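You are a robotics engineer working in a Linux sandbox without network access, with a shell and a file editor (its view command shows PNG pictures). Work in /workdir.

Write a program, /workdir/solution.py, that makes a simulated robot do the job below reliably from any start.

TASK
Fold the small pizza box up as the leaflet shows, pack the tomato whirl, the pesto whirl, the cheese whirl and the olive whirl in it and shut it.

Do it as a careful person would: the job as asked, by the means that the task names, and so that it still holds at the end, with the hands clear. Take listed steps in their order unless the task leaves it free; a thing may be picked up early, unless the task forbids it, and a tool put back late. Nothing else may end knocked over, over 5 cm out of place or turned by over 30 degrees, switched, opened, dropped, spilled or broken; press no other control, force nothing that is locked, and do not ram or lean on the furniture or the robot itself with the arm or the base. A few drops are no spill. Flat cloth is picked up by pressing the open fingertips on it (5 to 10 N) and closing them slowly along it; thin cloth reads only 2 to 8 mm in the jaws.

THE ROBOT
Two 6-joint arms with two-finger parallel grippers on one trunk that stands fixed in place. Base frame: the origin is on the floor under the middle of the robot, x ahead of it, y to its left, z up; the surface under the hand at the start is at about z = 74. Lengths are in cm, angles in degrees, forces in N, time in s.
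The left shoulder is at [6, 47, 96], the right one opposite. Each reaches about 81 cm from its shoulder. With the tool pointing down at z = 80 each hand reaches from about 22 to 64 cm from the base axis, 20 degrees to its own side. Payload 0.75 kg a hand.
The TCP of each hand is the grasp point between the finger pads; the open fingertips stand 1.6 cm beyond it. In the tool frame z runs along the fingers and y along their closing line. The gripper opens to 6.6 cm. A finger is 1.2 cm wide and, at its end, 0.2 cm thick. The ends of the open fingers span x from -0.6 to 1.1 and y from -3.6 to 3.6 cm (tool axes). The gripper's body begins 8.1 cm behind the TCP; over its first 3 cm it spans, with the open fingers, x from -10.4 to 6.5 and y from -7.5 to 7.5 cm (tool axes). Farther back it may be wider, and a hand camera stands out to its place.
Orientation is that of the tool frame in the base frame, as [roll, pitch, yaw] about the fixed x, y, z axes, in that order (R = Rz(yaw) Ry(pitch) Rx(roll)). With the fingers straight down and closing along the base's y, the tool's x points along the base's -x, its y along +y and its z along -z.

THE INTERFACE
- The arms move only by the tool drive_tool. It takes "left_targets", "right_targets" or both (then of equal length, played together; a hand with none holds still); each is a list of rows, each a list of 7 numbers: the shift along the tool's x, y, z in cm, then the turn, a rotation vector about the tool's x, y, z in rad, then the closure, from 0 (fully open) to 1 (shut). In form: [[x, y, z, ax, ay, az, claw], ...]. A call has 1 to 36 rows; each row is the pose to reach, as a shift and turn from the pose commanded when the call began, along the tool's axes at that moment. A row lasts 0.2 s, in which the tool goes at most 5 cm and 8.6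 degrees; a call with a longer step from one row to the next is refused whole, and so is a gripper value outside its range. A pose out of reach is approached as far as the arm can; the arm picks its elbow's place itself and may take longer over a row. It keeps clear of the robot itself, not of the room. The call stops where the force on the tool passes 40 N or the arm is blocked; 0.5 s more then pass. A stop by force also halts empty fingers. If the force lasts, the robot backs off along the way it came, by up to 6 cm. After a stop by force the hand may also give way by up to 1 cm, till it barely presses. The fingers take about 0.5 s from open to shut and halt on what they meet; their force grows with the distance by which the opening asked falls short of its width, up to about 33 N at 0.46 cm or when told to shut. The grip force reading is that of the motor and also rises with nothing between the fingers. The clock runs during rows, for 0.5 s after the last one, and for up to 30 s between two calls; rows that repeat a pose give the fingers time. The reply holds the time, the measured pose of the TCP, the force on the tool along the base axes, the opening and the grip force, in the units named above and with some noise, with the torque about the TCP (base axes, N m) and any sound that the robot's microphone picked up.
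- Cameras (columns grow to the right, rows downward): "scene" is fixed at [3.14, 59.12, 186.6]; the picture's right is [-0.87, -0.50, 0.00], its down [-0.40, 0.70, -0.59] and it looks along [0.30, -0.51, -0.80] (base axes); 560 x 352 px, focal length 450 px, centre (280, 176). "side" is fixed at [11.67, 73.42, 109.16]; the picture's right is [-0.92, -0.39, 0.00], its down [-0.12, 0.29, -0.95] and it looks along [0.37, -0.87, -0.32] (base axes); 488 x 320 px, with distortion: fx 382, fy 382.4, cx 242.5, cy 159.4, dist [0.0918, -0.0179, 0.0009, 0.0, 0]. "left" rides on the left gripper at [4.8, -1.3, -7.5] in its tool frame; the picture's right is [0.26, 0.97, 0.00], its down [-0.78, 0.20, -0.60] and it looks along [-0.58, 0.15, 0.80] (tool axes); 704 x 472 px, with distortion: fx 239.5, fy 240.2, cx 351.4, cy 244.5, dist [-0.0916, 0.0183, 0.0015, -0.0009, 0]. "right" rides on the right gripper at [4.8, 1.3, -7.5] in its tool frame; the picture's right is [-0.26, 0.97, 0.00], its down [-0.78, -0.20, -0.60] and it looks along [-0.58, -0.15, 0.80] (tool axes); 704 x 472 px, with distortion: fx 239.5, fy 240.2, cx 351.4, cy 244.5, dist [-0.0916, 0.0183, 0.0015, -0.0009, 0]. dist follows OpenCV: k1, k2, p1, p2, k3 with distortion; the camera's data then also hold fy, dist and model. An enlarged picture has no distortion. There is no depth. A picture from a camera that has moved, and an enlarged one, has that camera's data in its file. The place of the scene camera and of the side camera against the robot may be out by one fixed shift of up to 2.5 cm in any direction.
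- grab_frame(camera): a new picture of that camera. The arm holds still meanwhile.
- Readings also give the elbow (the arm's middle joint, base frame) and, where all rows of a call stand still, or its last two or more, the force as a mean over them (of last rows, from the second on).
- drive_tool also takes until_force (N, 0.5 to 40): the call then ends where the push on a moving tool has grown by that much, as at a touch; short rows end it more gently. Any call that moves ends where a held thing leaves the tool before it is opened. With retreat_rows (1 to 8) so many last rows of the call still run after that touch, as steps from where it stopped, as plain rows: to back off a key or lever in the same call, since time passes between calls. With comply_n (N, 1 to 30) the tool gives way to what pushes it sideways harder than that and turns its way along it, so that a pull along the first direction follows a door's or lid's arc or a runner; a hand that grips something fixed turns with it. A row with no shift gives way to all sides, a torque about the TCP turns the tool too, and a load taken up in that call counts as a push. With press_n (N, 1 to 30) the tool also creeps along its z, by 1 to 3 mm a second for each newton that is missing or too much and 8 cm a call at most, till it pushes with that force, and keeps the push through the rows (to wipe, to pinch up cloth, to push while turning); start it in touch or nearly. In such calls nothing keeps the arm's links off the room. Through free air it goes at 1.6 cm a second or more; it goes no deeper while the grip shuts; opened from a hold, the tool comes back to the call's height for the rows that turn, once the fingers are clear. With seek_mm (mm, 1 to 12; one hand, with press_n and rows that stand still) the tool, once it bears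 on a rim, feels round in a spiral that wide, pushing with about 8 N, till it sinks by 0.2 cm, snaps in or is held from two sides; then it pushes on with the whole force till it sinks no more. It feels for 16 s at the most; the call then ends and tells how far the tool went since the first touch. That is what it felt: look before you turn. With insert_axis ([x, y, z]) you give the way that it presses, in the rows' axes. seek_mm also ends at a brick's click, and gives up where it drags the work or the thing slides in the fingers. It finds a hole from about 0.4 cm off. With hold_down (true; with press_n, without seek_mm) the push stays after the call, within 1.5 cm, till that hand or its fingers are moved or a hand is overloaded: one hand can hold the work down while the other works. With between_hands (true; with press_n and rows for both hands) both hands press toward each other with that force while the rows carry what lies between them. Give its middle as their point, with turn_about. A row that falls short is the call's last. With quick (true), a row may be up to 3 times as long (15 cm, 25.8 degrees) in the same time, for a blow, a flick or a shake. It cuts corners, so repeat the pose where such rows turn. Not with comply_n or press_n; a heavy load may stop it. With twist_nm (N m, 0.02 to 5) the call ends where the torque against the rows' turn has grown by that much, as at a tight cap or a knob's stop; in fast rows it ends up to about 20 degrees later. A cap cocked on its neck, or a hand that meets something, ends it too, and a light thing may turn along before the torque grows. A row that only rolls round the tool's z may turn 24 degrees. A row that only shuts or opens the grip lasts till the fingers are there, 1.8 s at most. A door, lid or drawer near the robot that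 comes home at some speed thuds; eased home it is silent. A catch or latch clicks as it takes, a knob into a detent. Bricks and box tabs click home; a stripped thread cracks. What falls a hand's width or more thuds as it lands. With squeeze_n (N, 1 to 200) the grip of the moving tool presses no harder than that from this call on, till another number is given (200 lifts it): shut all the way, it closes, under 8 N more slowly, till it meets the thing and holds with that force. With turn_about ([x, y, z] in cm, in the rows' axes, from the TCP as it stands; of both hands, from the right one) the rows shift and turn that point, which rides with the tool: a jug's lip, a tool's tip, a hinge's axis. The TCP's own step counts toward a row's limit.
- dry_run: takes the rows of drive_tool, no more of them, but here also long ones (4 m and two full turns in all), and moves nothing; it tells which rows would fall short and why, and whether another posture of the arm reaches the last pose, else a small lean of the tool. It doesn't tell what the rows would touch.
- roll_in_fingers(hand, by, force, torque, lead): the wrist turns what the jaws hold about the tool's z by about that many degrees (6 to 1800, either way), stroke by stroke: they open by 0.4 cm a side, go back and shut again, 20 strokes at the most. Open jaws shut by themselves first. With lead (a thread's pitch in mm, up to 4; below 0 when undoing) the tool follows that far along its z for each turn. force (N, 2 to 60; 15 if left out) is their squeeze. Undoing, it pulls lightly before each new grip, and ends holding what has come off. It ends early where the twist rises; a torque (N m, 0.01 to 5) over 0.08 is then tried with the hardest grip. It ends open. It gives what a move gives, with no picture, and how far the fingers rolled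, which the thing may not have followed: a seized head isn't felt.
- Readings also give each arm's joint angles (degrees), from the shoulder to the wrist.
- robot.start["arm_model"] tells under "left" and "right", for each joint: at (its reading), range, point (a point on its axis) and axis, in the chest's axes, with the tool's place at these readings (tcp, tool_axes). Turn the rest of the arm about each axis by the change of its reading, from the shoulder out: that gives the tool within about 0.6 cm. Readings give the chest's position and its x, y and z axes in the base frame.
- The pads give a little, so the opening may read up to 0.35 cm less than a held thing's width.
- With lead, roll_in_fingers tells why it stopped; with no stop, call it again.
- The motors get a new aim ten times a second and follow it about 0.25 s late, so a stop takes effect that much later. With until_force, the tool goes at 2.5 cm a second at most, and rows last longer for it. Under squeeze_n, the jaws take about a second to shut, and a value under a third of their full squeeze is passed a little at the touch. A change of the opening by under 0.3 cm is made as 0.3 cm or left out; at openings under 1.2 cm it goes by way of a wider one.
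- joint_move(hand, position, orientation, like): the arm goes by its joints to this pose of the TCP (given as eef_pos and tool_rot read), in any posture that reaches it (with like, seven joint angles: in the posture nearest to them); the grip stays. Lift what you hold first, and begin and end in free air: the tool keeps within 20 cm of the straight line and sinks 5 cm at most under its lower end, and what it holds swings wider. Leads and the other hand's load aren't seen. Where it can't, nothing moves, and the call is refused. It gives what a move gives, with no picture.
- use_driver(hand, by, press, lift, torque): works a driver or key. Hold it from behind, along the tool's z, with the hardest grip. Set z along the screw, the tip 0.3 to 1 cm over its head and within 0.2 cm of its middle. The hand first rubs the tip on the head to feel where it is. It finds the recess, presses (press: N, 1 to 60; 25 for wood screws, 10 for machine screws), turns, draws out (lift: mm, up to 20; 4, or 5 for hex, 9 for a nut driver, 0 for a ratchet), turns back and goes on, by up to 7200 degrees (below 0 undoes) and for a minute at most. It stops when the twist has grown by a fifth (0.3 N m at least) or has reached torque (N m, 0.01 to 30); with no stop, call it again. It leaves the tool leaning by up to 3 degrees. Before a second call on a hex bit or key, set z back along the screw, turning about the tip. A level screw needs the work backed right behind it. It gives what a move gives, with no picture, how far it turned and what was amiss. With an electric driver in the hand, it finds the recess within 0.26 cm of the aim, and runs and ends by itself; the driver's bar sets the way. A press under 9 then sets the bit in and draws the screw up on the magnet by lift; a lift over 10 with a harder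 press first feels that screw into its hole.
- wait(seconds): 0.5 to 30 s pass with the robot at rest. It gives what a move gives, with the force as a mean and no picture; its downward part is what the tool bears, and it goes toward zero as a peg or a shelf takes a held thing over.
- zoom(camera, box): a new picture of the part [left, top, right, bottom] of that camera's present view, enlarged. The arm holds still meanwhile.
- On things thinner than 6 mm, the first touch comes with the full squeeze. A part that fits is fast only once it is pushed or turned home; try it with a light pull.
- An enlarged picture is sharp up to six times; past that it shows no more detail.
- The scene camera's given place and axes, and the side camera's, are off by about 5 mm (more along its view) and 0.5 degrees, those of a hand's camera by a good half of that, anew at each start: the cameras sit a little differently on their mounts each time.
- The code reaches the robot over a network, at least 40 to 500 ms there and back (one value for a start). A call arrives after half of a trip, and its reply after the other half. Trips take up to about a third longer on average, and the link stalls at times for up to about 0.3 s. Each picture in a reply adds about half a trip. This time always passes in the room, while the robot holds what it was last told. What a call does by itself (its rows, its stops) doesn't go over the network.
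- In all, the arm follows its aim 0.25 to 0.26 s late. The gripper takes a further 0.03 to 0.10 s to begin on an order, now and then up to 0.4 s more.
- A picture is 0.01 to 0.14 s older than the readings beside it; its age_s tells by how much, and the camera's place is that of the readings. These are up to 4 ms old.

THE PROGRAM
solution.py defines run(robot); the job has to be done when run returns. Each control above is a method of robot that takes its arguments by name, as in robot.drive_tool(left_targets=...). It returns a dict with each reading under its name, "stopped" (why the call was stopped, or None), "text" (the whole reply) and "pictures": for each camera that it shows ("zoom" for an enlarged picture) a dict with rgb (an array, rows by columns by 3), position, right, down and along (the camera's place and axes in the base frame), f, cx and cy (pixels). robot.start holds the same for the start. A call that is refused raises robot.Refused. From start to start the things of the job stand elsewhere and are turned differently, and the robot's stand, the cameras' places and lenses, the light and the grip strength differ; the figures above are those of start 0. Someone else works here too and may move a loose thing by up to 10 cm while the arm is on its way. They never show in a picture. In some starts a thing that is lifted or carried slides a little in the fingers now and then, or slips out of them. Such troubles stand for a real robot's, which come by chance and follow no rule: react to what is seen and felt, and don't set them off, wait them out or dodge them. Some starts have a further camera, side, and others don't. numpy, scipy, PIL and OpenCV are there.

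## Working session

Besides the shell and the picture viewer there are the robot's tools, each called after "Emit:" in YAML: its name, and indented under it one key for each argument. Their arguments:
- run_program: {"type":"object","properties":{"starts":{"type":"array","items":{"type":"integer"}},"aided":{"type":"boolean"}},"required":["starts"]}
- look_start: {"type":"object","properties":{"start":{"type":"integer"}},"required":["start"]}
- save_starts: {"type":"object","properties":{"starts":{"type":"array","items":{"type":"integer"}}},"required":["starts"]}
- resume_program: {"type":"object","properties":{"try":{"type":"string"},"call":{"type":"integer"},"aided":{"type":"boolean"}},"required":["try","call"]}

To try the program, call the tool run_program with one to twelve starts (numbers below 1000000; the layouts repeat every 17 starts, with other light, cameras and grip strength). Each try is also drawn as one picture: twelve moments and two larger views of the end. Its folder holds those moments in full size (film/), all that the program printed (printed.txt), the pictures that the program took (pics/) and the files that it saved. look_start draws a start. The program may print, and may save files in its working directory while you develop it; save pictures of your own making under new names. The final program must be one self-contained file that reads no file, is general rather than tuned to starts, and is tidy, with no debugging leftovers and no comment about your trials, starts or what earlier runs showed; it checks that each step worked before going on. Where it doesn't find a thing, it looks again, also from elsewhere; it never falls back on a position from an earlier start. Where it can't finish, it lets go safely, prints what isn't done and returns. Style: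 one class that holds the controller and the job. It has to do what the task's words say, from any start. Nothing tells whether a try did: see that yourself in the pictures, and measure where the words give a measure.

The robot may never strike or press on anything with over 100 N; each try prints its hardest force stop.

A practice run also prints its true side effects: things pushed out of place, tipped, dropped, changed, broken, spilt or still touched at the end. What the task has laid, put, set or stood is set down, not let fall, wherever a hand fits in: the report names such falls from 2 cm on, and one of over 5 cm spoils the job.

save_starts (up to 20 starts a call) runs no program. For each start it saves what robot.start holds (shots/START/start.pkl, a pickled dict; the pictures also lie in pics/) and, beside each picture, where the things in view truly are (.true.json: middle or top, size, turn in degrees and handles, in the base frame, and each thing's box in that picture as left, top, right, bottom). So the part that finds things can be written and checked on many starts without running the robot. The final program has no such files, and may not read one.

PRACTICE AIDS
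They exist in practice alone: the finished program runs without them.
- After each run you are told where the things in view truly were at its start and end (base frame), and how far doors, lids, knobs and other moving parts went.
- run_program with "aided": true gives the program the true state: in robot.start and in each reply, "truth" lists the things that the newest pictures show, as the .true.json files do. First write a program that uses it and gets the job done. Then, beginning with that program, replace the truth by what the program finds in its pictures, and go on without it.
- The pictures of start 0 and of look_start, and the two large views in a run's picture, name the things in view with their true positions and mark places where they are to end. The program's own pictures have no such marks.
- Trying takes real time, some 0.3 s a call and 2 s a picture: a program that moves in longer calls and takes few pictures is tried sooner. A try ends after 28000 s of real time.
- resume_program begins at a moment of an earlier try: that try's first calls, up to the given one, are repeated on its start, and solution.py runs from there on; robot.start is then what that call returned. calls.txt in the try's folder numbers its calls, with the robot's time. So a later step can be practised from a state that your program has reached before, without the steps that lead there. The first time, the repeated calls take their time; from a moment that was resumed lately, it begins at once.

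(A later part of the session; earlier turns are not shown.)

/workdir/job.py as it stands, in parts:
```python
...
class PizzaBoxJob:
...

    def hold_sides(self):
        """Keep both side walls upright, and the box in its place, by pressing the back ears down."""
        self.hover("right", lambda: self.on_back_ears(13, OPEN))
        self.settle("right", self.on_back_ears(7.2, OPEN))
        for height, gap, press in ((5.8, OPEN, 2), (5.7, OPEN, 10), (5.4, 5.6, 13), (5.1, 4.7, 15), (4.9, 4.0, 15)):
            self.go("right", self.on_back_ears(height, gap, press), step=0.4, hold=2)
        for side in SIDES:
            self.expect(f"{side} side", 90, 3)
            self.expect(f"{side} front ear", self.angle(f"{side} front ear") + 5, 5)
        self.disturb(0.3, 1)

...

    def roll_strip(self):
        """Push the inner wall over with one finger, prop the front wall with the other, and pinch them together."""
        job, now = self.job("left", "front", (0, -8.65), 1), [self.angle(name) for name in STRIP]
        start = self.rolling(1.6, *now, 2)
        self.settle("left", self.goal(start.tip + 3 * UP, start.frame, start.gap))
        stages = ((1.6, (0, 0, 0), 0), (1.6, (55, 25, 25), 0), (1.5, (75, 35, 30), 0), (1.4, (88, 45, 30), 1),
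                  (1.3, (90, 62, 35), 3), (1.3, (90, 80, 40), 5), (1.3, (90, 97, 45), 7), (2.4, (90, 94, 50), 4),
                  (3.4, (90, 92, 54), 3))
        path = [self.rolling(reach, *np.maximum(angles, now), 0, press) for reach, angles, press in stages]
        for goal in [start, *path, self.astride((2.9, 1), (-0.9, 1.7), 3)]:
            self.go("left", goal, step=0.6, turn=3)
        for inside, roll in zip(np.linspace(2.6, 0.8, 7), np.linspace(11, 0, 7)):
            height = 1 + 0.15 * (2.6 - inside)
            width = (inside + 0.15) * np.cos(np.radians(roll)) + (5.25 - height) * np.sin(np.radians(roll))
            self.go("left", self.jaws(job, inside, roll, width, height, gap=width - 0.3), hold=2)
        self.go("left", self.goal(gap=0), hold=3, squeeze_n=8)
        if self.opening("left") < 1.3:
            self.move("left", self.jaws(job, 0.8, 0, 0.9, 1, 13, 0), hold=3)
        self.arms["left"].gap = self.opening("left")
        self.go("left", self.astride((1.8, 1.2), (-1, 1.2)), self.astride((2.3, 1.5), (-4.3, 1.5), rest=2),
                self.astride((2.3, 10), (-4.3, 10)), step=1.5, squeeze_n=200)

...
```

```bash
cd /workdir && for s in 6 15; do echo "--- $s"; cut -c1-190 runs/072_start$s/log.txt | sed -n '/^== 4/,/^== 5\|^Trying/p' | grep -E "roll_|hold_|!!" | sed 's/roll_strip/rs/;s/hold_sides/hs/;s/ F[-0-9,]* / /;s/ e [-0-9.,]* / /' | head -34; done; grep -E " [lr]s=[0-9]+/" runs/072_start1/log.txt | head -3;  grep -B3 -m1 -E "rs=89/" runs/072_start1/log.txt | cut -c1-150
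```

```text
--- 6
   629 hs r at 0.1,3.6,4.6 w6.6/6.6 g0 | lbe=84 ls=80 @=36.6,19.3,180
   630 hs r at 0.0,3.6,4.5 w6.4/6.6 g0 | rbe=79 rs=81
   631 hs r at 0.1,3.7,4.1 w5.5/5.6 g0 | rbe=76 lbe=82 rs=87 ls=86 lfe=82
   632 hs r at 0.1,3.8,3.7 w4.5/4.7 g0 | rs=92 ls=91 rfe=88 fr=37 lfe=87
   633 hs r at 0.3,3.7,3.6 w4.0/4.0 g0 | lbe=80
   638 rs l at 0.1,-16.9,3.4 w3.1/3.1 g0 | 
   639 rs l at 0.2,-14.9,3.4 w3.1/3.1 g0 | 
   640 rs l at 0.2,-12.3,4.7 w4.1/4.1 g0 | fr=64
   641 rs l at 0.1,-9.6,5.2 w3.8/3.7 g0 | rfe=90 fr=86 lfe=90
   642 rs l at -0.2,-8.6,5.1 w3.4/3.4 g0 | lbe=82 fr=91 to=22 in=28 @=36.7,19.3,180
   643 rs l at -0.3,-8.1,4.9 w2.9/2.9 g0 | to=56 @=36.7,19.2,180
   644 rs l at -0.4,-7.9,4.8 w2.6/2.5 g1 | to=69 in=31
   645 rs l at -0.5,-7.7,4.9 w2.0/2.0 g1 | to=73 in=37
   646 rs l at -0.2,-7.4,3.5 w2.3/2.5 g2 | to=98 in=43
   647 rs l at -0.1,-7.2,2.6 w3.0/3.0 g1 | in=46
   648 rs l at -0.0,-7.4,1.3 w3.9/3.9 g1 | in=55
   649 rs l at -0.0,-7.3,1.4 w3.2/3.2 g2 | rbe=78 in=58 @=36.7,19.3,180
   650 rs l at -0.1,-7.5,1.6 w2.8/2.8 g1 | to=90 in=70 @=36.7,19.2,180 tilt1
   651 rs l at 0.1,-7.5,1.4 w2.5/2.4 g8 | @=36.7,19.3,180
   652 rs l at -0.0,-7.7,1.4 w2.1/1.9 g11 | fr=89 to=83 in=82
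   653 rs l at 0.0,-7.9,1.5 w1.7/1.5 g11 | to=75 in=95
   !! 654 ['stopped in row 3 (left hand): the held thing left the tool; the commanded pose is now the measured one']
   655 rs l at -0.1,-8.1,1.5 w1.1/1.1 g0 | to=70 in=109 @=36.8,19.2,180
   656 rs l at -0.0,-8.4,1.3 w0.8/0.7 g22 | rbe=76 lbe=80 @=36.8,19.5,180
   657 rs l at 0.0,-8.5,1.3 w0.8/0.0 g23 | 
   658 rs l at 0.0,-8.5,1.3 w0.8/0.0 g22 | to=73 in=107
   659 rs l at -0.1,-9.7,10.2 w6.6/6.6 g0 | to=77 in=102 @=36.7,19.6,180
   !! 664 ['heard: click, click']
   664 roll_front l at -0.0,-8.1,5.4 w6.6/6.6 g0 | rs=90 to=90 in=89
   665 roll_front l at -0.2,-8.0,12.6 w6.6/6.6 g0 | 
   667 roll_front r at -0.7,3.0,16.7 w6.6/6.6 g0 | 
--- 15
   984 hs r at 0.0,3.2,4.7 w6.6/6.6 g0 | lbe=86 @=36.3,18.7,179
   985 hs r at 0.1,3.3,4.6 w6.4/6.6 g0 | 
   986 hs r at -0.0,3.4,4.2 w5.3/5.6 g0 | rs=87 rbe=80 ls=82 lbe=84
   987 hs r at 0.1,3.4,3.8 w4.5/4.7 g0 | rs=92 rfe=88 ls=88 lfe=85
   988 hs r at 0.1,3.4,3.8 w4.0/4.0 g0 | ls=90 @=36.4,18.7,179
   992 rs l at 0.2,-16.7,3.7 w3.3/3.2 g0 | 
   993 rs l at 0.2,-14.7,3.6 w3.3/3.2 g0 | @=36.5,18.8,179
   994 rs l at 0.0,-12.4,4.8 w4.2/4.1 g0 | fr=66 lfe=88
   995 rs l at -0.0,-9.6,5.2 w3.9/3.7 g0 | fr=88 rfe=90 lfe=90
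   996 rs l at -0.3,-8.7,5.1 w3.5/3.4 g0 | fr=91 to=29 in=20 @=36.5,18.7,179
   997 rs l at -0.3,-8.1,5.0 w2.9/2.9 g0 | to=59
   998 rs l at -0.4,-8.0,4.9 w2.6/2.5 g0 | to=70 in=26
   999 rs l at -0.4,-7.8,4.9 w2.1/2.0 g1 | rbe=82 to=77 in=30
   1000 rs l at -0.1,-7.4,3.3 w2.5/2.5 g1 | to=98 in=42
   1001 rs l at -0.1,-7.3,2.5 w2.9/3.0 g1 | in=47
   1002 rs l at -0.0,-7.5,1.2 w4.0/3.9 g2 | in=56 @=36.6,18.7,179
   1003 rs l at -0.0,-7.4,1.3 w3.3/3.2 g1 | lbe=86 in=59 @=36.6,18.7,179 tilt1
   1004 rs l at -0.0,-7.4,1.4 w2.9/2.8 g3 | ba=2 rbe=84 in=61 @=36.5,18.8,179 tilt2
   1005 rs l at -0.0,-7.5,1.5 w2.6/2.4 g8 | fr=89 to=92 in=69
   1006 rs l at -0.0,-7.7,1.5 w2.1/1.9 g9 | to=83 in=83 @=36.6,18.8,179 tilt2
   1007 rs l at -0.0,-8.0,1.4 w1.6/1.5 g8 | to=74 in=97
   !! 1008 ['stopped in row 3 (left hand): the held thing left the tool; the commanded pose is now the measured one']
   1009 rs l at -0.1,-8.3,1.4 w0.8/1.1 g24 | to=70 in=110
   1010 rs l at -0.0,-8.3,1.2 w0.9/0.7 g10 | rbe=82 lbe=84 @=36.6,18.9,179 tilt1
   1011 rs l at -0.1,-8.3,1.3 w0.9/0.0 g10 | 
   !! 1012 ['heard: click, click']
   1012 rs l at 0.2,-8.5,0.5 w0.9/0.0 g8 | ba=0 to=81 in=100 @=36.5,18.9,180
   1013 rs l at -0.2,-9.6,10.2 w6.6/6.6 g0 | 
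   1018 roll_front l at -0.1,-8.0,5.4 w6.6/6.6 g0 | to=91 in=88
   1019 roll_front l at -0.1,-8.0,12.6 w6.6/6.6 g0 | 
   1021 roll_front r at -0.8,2.6,17.0 w6.6/6.6 g0 | 
 54 look l ok 56/95  box 46.3,20.3,179 e(0.8,1.2,1) rs=1/0
 87 look l ok 77/128  box 46.0,16.5,182 e(0.8,1.2,2) rs=0/0
 93 look l ok 56/94  box 46.6,16.6,183 e(0.8,1.1,2) rs=1/0
== 2 fold in the front ears: ok t=636 | rbe=-1 rs=76 rfe=84 fr=1 ls=78 lfe=81 @=38.9,16.5,180
SAVED s2 at call 286
  287 bring [ 39.2  17.1 179.4] -> [ 38.  14. 180.]
 289 look l ok 66/163  box 39.2,17.0,180 e(0.3,0.5,-0) rs=89/75
```

```bash
cd /workdir && wc -l p*.py && cat p0_head.py p1_arm.py
```

```text
  107 p0_head.py
  214 p1_arm.py
   99 p2_box.py
  348 p3_see.py
  606 p4_job.py
  168 p5_pack.py
    3 p9_tail.py
 1545 total
"""Fold the small pizza box as its leaflet shows, pack the four whirls in it and shut it.

Lengths are in cm, angles in degrees and forces in N. The box frame has its origin under the
middle of the base, x toward the right side wall, y toward the lid and z up.
"""
import re
from contextlib import suppress
from types import SimpleNamespace

import cv2
import numpy as np
from scipy.spatial import ConvexHull
from scipy.spatial.transform import Rotation

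HANDS = ("left", "right")
UP = np.array([0.0, 0.0, 1.0])
DOWN = np.diag([-1.0, 1.0, -1.0])

# The gripper and the arm.
OPEN, HAND, REACH = 6.6, 21.6, 58.5
PARKING = {"left": (34, 36, 96), "right": (32, -28, 98)}
TIP = np.array([0.3, 0.0, 1.6])
FINGER = np.array([[1.56, 1.37, -1.4], [0.99, -0.02, 1.6], [-0.01, -0.03, 1.6], [-1.04, 0.23, -1.4]])
BODY = np.array([[0, 7.5, -8.1], [0, -7.5, -8.1], [6.5, 0, -7], [-10.4, 0, -8.1], [-6, 0, -8.1], [0, 0, -8.1]])
JOINTS = [0, 1, 3, 4, 5, 6]
STICTION = np.array([0.16, 1.08, 0.5, 0.18, 0.28, 0.2])
WEIGHT, WEIGHT_BEHIND = 9.5, 18.4
STIFFNESS = np.array([230.0, 205.0, 300.0, 36.0, 108.0, 36.0])

# The blank: name, parent, a point of the crease, the way out from it, and the right half's outline.
CARD = 0.3
SPINE = [
    ("base", None, (0, 0), (0, 1), [(8.15, -8.65), (8.15, 8.65)]),
    ("front", "base", (0, -8.65), (0, -1), [(8.3, -8.65), (8.3, -13.75)]),
    ("top", "front", (0, -13.75), (0, -1), [(7.9, -13.75), (7.9, -14.5)]),
    ("inner", "top", (0, -14.5), (0, -1),
     [(7.9, -14.5), (7.6, -19.5), (6.2, -19.5), (6.1, -19.8), (2.9, -19.8), (2.8, -19.5)]),
    ("back", "base", (0, 8.65), (0, 1), [(8.15, 8.65), (8.15, 13.75)]),
    ("lid", "back", (0, 13.75), (0, 1), [(7.7, 13.75), (7.7, 14.35), (7.7, 29.3), (7.7, 30.05)]),
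    ("flap", "lid", (0, 30.05), (0, 1), [(7.15, 30.05), (6.05, 34.35)]),
]
PAIRS = [
    ("side", "base", (8.15, 0), (1, 0), [(8.15, -8.33), (13.25, -8.33), (13.25, 8.33), (8.15, 8.33)]),
    ("front ear", "side", (10.8, -8.33), (0, -1),
     [(8.44, -8.33), (13.1, -8.33), (13.1, -12.4), (12.1, -14.35), (8.44, -14.35)]),
    ("back ear", "side", (10.8, 8.33), (0, 1),
     [(8.44, 8.33), (13.1, 8.33), (13.1, 12.15), (12.1, 14.15), (8.44, 14.15)]),
    ("wing", "lid", (7.7, 22), (1, 0),
     [(7.7, 14.35), (8.7, 14.6), (9.6, 15.35), (10.8, 16.8), (12, 19.1), (12, 27.75), (7.7, 29.3)]),
]
SLOT = [(2.65, -8.33), (6.35, -8.33), (6.35, -7.87), (2.65, -7.87)]
SIDES = {"right": 1, "left": -1}

# The strip that becomes the front wall, and its shapes: flat, curled, raised, half up, sprung open and rolled in.
STRIP = ("front", "top", "inner")
SHAPES = [(0, 1, 1), (0, 4, 13), (14, 10, 20), (30, 12, 20), (43, 12, 20), (51, 48, 65), (90, 85, 95)]

# The whirls, the height at which the tray bears them, their places in the box and the way in.
WHIRL_RADIUS, WHIRL_HEIGHT, TRAY = 2.6, 2.2, 0.4
PLACES = [(2.3, 2.5), (-3.9, 2.5), (2.3, -3.7), (-3.9, -3.7)]
ENTRY = -135

# What is estimated: each arm's joint offsets, the box's place and turn, and the angle of each crease.
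OFFSETS = {"left": slice(0, 6), "right": slice(6, 12)}
PLACE, TURN, FOLDS = slice(12, 15), slice(15, 18), slice(18, 33)


class Stuck(Exception):
    """A step could not be done."""


class PizzaBoxJob:
    def __init__(self, robot):
        self.robot = robot
        self.reading = robot.start
        self.table, self.tray, self.clicks = None, None, 0
        self.random = np.random.default_rng(0)
        self.state = np.zeros(FOLDS.stop)
        self.state[PLACE], self.state[TURN] = (40, 10, 74), (0, 0, 180)
        self.spread = np.diag(np.r_[[1.5, 1.5, 1.5, 2.5, 3, 3.5] * 2, 30, 30, 0.3, 0.1, 0.1, 90, [0.2] * 15] ** 2)
        self.build_blank()
        self.arms = {hand: self.build_arm(hand) for hand in HANDS}
        for hand in HANDS:
            self.resume(hand)

    # ------------------------------------------------------------------ geometry

    @staticmethod
    def rot(axis, degrees=1.0):
        return cv2.Rodrigues(np.radians(np.asarray(axis, float) * degrees))[0]

    @staticmethod
    def rotvec(matrix):
        return Rotation.from_matrix(matrix).as_rotvec(degrees=True)

    @staticmethod
    def unit(vector):
        return vector / (np.linalg.norm(vector, axis=-1, keepdims=True) + 1e-9)

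    @staticmethod
    def wrap(degrees):
        return (degrees + 180) % 360 - 180

    def pointing(self, yaw, lean=0.0, toward=0.0):
        """Fingers down and turned by yaw, then leant so that the tips point toward an azimuth."""
        return self.rot(self.rot(UP, toward) @ [0, -1, 0], lean) @ self.rot(UP, yaw) @ DOWN

    # ------------------------------------------------------------------ the arms

    def build_arm(self, hand):
        model = self.reading["arm_model"][hand]
        chest, axes = np.array(self.reading["chest position"]), np.array(self.reading["chest axes"])
        return SimpleNamespace(
            zero=np.array(model["at"])[JOINTS],
            limits=np.array(model["range"])[JOINTS].T,
            points=np.array(model["point"])[JOINTS] @ axes + chest,
            axes=self.unit(np.array(model["axis"])[JOINTS] @ axes),
            tcp=np.array(model["tcp"]) @ axes + chest,
            frame=Rotation.from_matrix((np.array(model["tool_axes"]) @ axes).T).as_matrix(),
            gap=OPEN, mount=np.zeros(6), cast=None, held=None)

    def joints(self, hand):
        return np.array(self.reading[hand + "_joint angles"], float)[JOINTS]

    def forward(self, hand, joints):
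        """The fingertips' middle, the tool's axes, and each joint's point and axis."""
        arm = self.arms[hand]
        turn, shift, points, axes = np.eye(3), np.zeros(3), [], []
        for point, axis, angle in zip(arm.points, arm.axes, joints - arm.zero):
            points.append(turn @ point + shift)
            axes.append(turn @ axis)
            turn = turn @ self.rot(axis, angle)
            shift = points[-1] - turn @ point
        frame = turn @ arm.frame
        return turn @ arm.tcp + shift + frame @ TIP, frame, np.array(points), np.array(axes)

    def eased(self, hand, tip, frame):
        """The tool's axes, leant about the fingertips as far as it takes to keep the wrist in reach."""
        line = tip - self.arms[hand].points[1]
        length = np.linalg.norm(line)
        most = np.arccos(np.clip((length ** 2 + HAND ** 2 - REACH ** 2) / (2 * length * HAND), -1, 1))
        lean = np.degrees(np.arccos(frame[:, 2] @ line / length) - most)
        return self.rot(self.unit(np.cross(frame[:, 2], line)), max(lean, 0)) @ frame

    def inverse(self, hand, tip, frame, seed, margin=0.0):
        """The joint readings at which the hand truly has this pose, and by how much they miss it."""
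        low, high = self.arms[hand].limits
        offsets, joints, frame = self.state[OFFSETS[hand]], np.array(seed, float), self.eased(hand, tip, frame)
        for _ in range(40):
            at, axes_now, points, axes = self.forward(hand, joints + offsets)
            error = np.r_[tip - at, 0.35 * self.rotvec(frame @ axes_now.T)]
            if np.abs(error).max() < 2e-3:
                break
            slope = np.c_[np.radians(np.cross(axes, at - points)), 0.35 * axes].T
            step = slope.T @ np.linalg.solve(slope @ slope.T + 1e-4 * np.eye(6), error)
            joints = np.clip(joints + step * min(1, 17 / np.abs(step).max()), low + margin, high - margin)
        return joints, np.linalg.norm(error)

    def posture(self, hand, goal):
        """Joint angles for a pose, found afresh, and by how much they miss it."""
        arm = self.arms[hand]
        seed = np.array([0.0, 20, 70, 0, 85, 0])
        bearing = [np.degrees(np.arctan2(*(point - arm.points[0])[1::-1]))
                   for point in (self.forward(hand, seed)[0], goal.tip - HAND * goal.frame[:, 2])]
        seed[0] = np.sign(arm.axes[0, 2]) * self.wrap(bearing[1] - bearing[0])
        return min((self.inverse(hand, goal.tip, goal.frame, seed + [0, 0, 0, 0, 0, roll], 3) for roll in (0, 110, -110)),
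                   key=lambda found: round(found[1], 1))

    def strain(self, hand, goals):
        """How awkward a path is: the worst miss, and else how near the wrist comes to the end of its roll."""
        joints, worst = self.posture(hand, goals[0])[0], 0
        for goal in goals:
            joints, miss = self.inverse(hand, goal.tip, goal.frame, joints, 3)
            worst = max(worst, 100 * miss + abs(joints[5]))
        return worst

    def pose(self, hand):
        """Where the fingertips' middle and the tool's axes truly are."""
        return self.forward(hand, self.joints(hand) + self.state[OFFSETS[hand]])[:2]

    def opening(self, hand):
        return self.reading[hand + "_opening"]

    @staticmethod
    def goal(tip=None, frame=None, gap=None, push=(0, 0, 0), finger=0.0, rest=0):
        """A pose and opening to reach, the force to exert there at this place along the jaws, and rows to stay."""
        return SimpleNamespace(tip=tip, frame=frame, gap=gap, push=np.array(push, float), finger=finger, rest=rest)

    def lead(self, hand, joints, wrench=np.zeros(6)):
        """How far the soft joints must be told ahead to bear the hand and exert this force and torque."""
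        tip, frame, points, axes = self.forward(hand, joints + self.state[OFFSETS[hand]])
        wrench = wrench + WEIGHT * np.r_[UP, np.cross(UP, WEIGHT_BEHIND * frame[:, 2])]
        return np.degrees(np.c_[np.cross(axes, tip - points), axes] @ wrench / 100 / STIFFNESS)

    def resume(self, hand):
        """Take up an arm that has been told to stay where it is."""
        arm = self.arms[hand]
        arm.aim, arm.sense, arm.load, arm.gain = self.joints(hand), np.zeros(6), np.zeros(6), 0.8
        tip, frame = self.forward(hand, arm.aim + 0.75 * self.lead(hand, arm.aim))[:2]
        arm.sent = tip - frame @ TIP, frame

    def plan(self, hand, goals, step, turn, hold):
        """Rows of joint angles, with the lead that the soft and sticky joints need to get there."""
        arm = self.arms[hand]
        offsets = self.state[OFFSETS[hand]]
        joints, sense, load, gap = arm.aim, arm.sense, arm.load, arm.gap
        tip, frame = self.forward(hand, joints + offsets)[:2]
        rows, before = [], joints + self.lead(hand, joints, load)
        for goal in goals:
            end_tip = tip if goal.tip is None else np.array(goal.tip, float)
            end_frame = frame if goal.frame is None else goal.frame
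            end_gap = gap if goal.gap is None else goal.gap
            swing = self.rotvec(end_frame @ frame.T)
            end_load = np.r_[goal.push, np.cross(end_frame[:, 1] * goal.finger, goal.push)]
            count = int(np.ceil(max(1, np.linalg.norm(end_tip - tip) / step, np.linalg.norm(swing) / turn,
                                    np.linalg.norm(end_load[:3] - load[:3]) / 5)))
            for part in np.arange(1, count + 1) / count:
                at = tip + part * (end_tip - tip)
                wrench = load + part * (end_load - load)
                reached, miss = self.inverse(hand, at, self.rot(swing, part) @ frame, joints)
                if miss > 0.5:
                    raise Stuck(f"the {hand} hand can't reach {np.round(at, 1)}")
                lead = self.lead(hand, reached, wrench)
                sense = np.clip(sense + (reached + lead - before) / 0.15, -1, 1)
                joints, before = reached, reached + lead
                rows.append(SimpleNamespace(aim=joints, sense=sense, load=wrench, gap=gap + part * (end_gap - gap),
                                            joints=before + STICTION * sense))
            rows += rows[-1:] * goal.rest
            tip, frame, gap, load = end_tip, end_frame, end_gap, end_load
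        rows += rows[-1:] * max(hold, int(gap != arm.gap))
        gaps = [arm.gap] + [row.gap for row in rows]
        return [SimpleNamespace(**{**vars(row), "gap": late}) for row, late in zip(rows, gaps)]

    def steps(self, hand, rows):
        """The tool poses to command for these rows, none too far from the one before."""
        queue, (last_tcp, last_frame) = [], self.arms[hand].sent
        for row in rows:
            tip, frame = self.forward(hand, row.joints)[:2]
            shift, swing = tip - frame @ TIP - last_tcp, self.rotvec(frame @ last_frame.T)
            count = int(np.ceil(max(1, np.linalg.norm(shift) / 4.8, np.linalg.norm(swing) / 8.3)))
            for part in np.arange(1, count + 1) / count:
                queue.append((last_tcp + part * shift, self.rot(swing, part) @ last_frame, row))
            last_tcp, last_frame = queue[-1][:2]
        return queue

    def move(self, hand, *goals, step=2.5, turn=6.0, hold=0, carrying=False, **options):
        """Go through the goals. False if the hand was stopped on the way or lost what it was carrying."""
        arm = self.arms[hand]
        queue = self.steps(hand, self.plan(hand, goals, step, turn, hold))
        while queue:
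            chunk, (origin, axes) = queue[:36], arm.sent
            rows = [np.r_[(tcp - origin) @ axes, np.radians(self.rotvec(axes.T @ frame)),
                          np.clip(1 - row.gap / OPEN, 0, 1)].tolist() for tcp, frame, row in chunk]
            self.reading = self.robot.drive_tool(**{hand + "_targets": rows}, **options)
            stopped = self.reading["stopped"]
            self.clicks += self.reading["text"].count("click")
            number = re.search(r"row (\d+)", stopped or "")
            done = min(int(number.group(1)), len(chunk)) if number else len(chunk)
            (tcp, frame, row), queue = chunk[done - 1], queue[done:]
            arm.sent, arm.aim, arm.sense, arm.load, arm.gap = (tcp, frame), row.aim, row.sense, row.load, row.gap
            if stopped:
                self.resume(hand)
                if carrying or "left the tool" not in stopped:
                    return False
                queue = self.steps(hand, [row] + [entry[2] for entry in queue])
        return "out of reach" not in self.reading["text"]

    def go(self, hand, *goals, **options):
        if not self.move(hand, *goals, **options):
            raise Stuck(f"the {hand} hand was stopped")

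    def settle(self, hand, goal, within=0.2):
        """Reach a pose in free air exactly, and learn what pose the arm was truly told."""
        arm, goals = self.arms[hand], []
        change = self.posture(hand, goal)[0] - arm.aim
        start, count = self.pose(hand)[0], int(abs(change[5]) / 60)
        for part in np.arange(1, count + 1) / (count + 1):
            midway = self.forward(hand, arm.aim + part * change + self.state[OFFSETS[hand]])[1]
            goals.append(self.goal(start + part * (goal.tip - start), midway))
        for _ in range(3):
            self.go(hand, *goals, self.goal(goal.tip, goal.frame, goal.gap), turn=8)
            goals = []
            (aimed, aimed_frame), (now, now_frame) = (self.forward(hand, q)[:2] for q in (arm.aim, self.joints(hand)))
            miss, arm.aim = np.linalg.norm(now - aimed), self.joints(hand)
            if miss > 3:
                raise Stuck(f"the {hand} hand is held back")
            tcp, sent = arm.sent
            turned = self.rot(self.rotvec(now_frame @ aimed_frame.T), arm.gain) @ sent
            arm.sent = tcp + (sent - turned) @ TIP + arm.gain * (now - aimed), turned
            arm.gain = max(0.7 * arm.gain, 0.4)
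            if miss < within:
                break

    def travel(self, hand, goal, within=0.6):
        """Go to a pose in free air, over whatever part of the box is in the way."""
        tip, card = self.pose(hand)[0], self.outline()
        near = np.linalg.norm((card[:, None] - np.linspace(tip, goal.tip, 12))[..., :2], axis=2).min(1) < 7
        clear = card[near, 2].max(initial=0) + 2.5
        if np.linalg.norm(goal.tip - tip) > 4:
            if tip[2] < clear - 0.5:
                self.go(hand, self.goal(np.r_[tip[:2], clear]))
            if goal.tip[2] < clear - 0.5:
                self.settle(hand, self.goal(np.r_[goal.tip[:2], clear], goal.frame, goal.gap), 3)
        self.settle(hand, goal, within)

    def lift(self, hand, height=10):
        self.go(hand, self.goal(), self.goal(self.pose(hand)[0] + height * UP))

    def park(self, hand):
        place = np.array(PARKING[hand], float)
        if np.linalg.norm(self.pose(hand)[0] - place) > 3:
            self.travel(hand, self.goal(place, DOWN, OPEN), 3)

    def back_off(self, hand):
        """Open the jaws and draw the hand back and up."""
        tip, frame = self.pose(hand)
        self.arms[hand].gap = self.opening(hand)
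        if tip[2] < self.outline()[:, 2].max() + 3:
            self.move(hand, self.goal(gap=min(self.opening(hand) + 2, OPEN), rest=3),
                      self.goal(tip + 5 * (UP - frame[:, 2])), step=1.5, squeeze_n=200)
```

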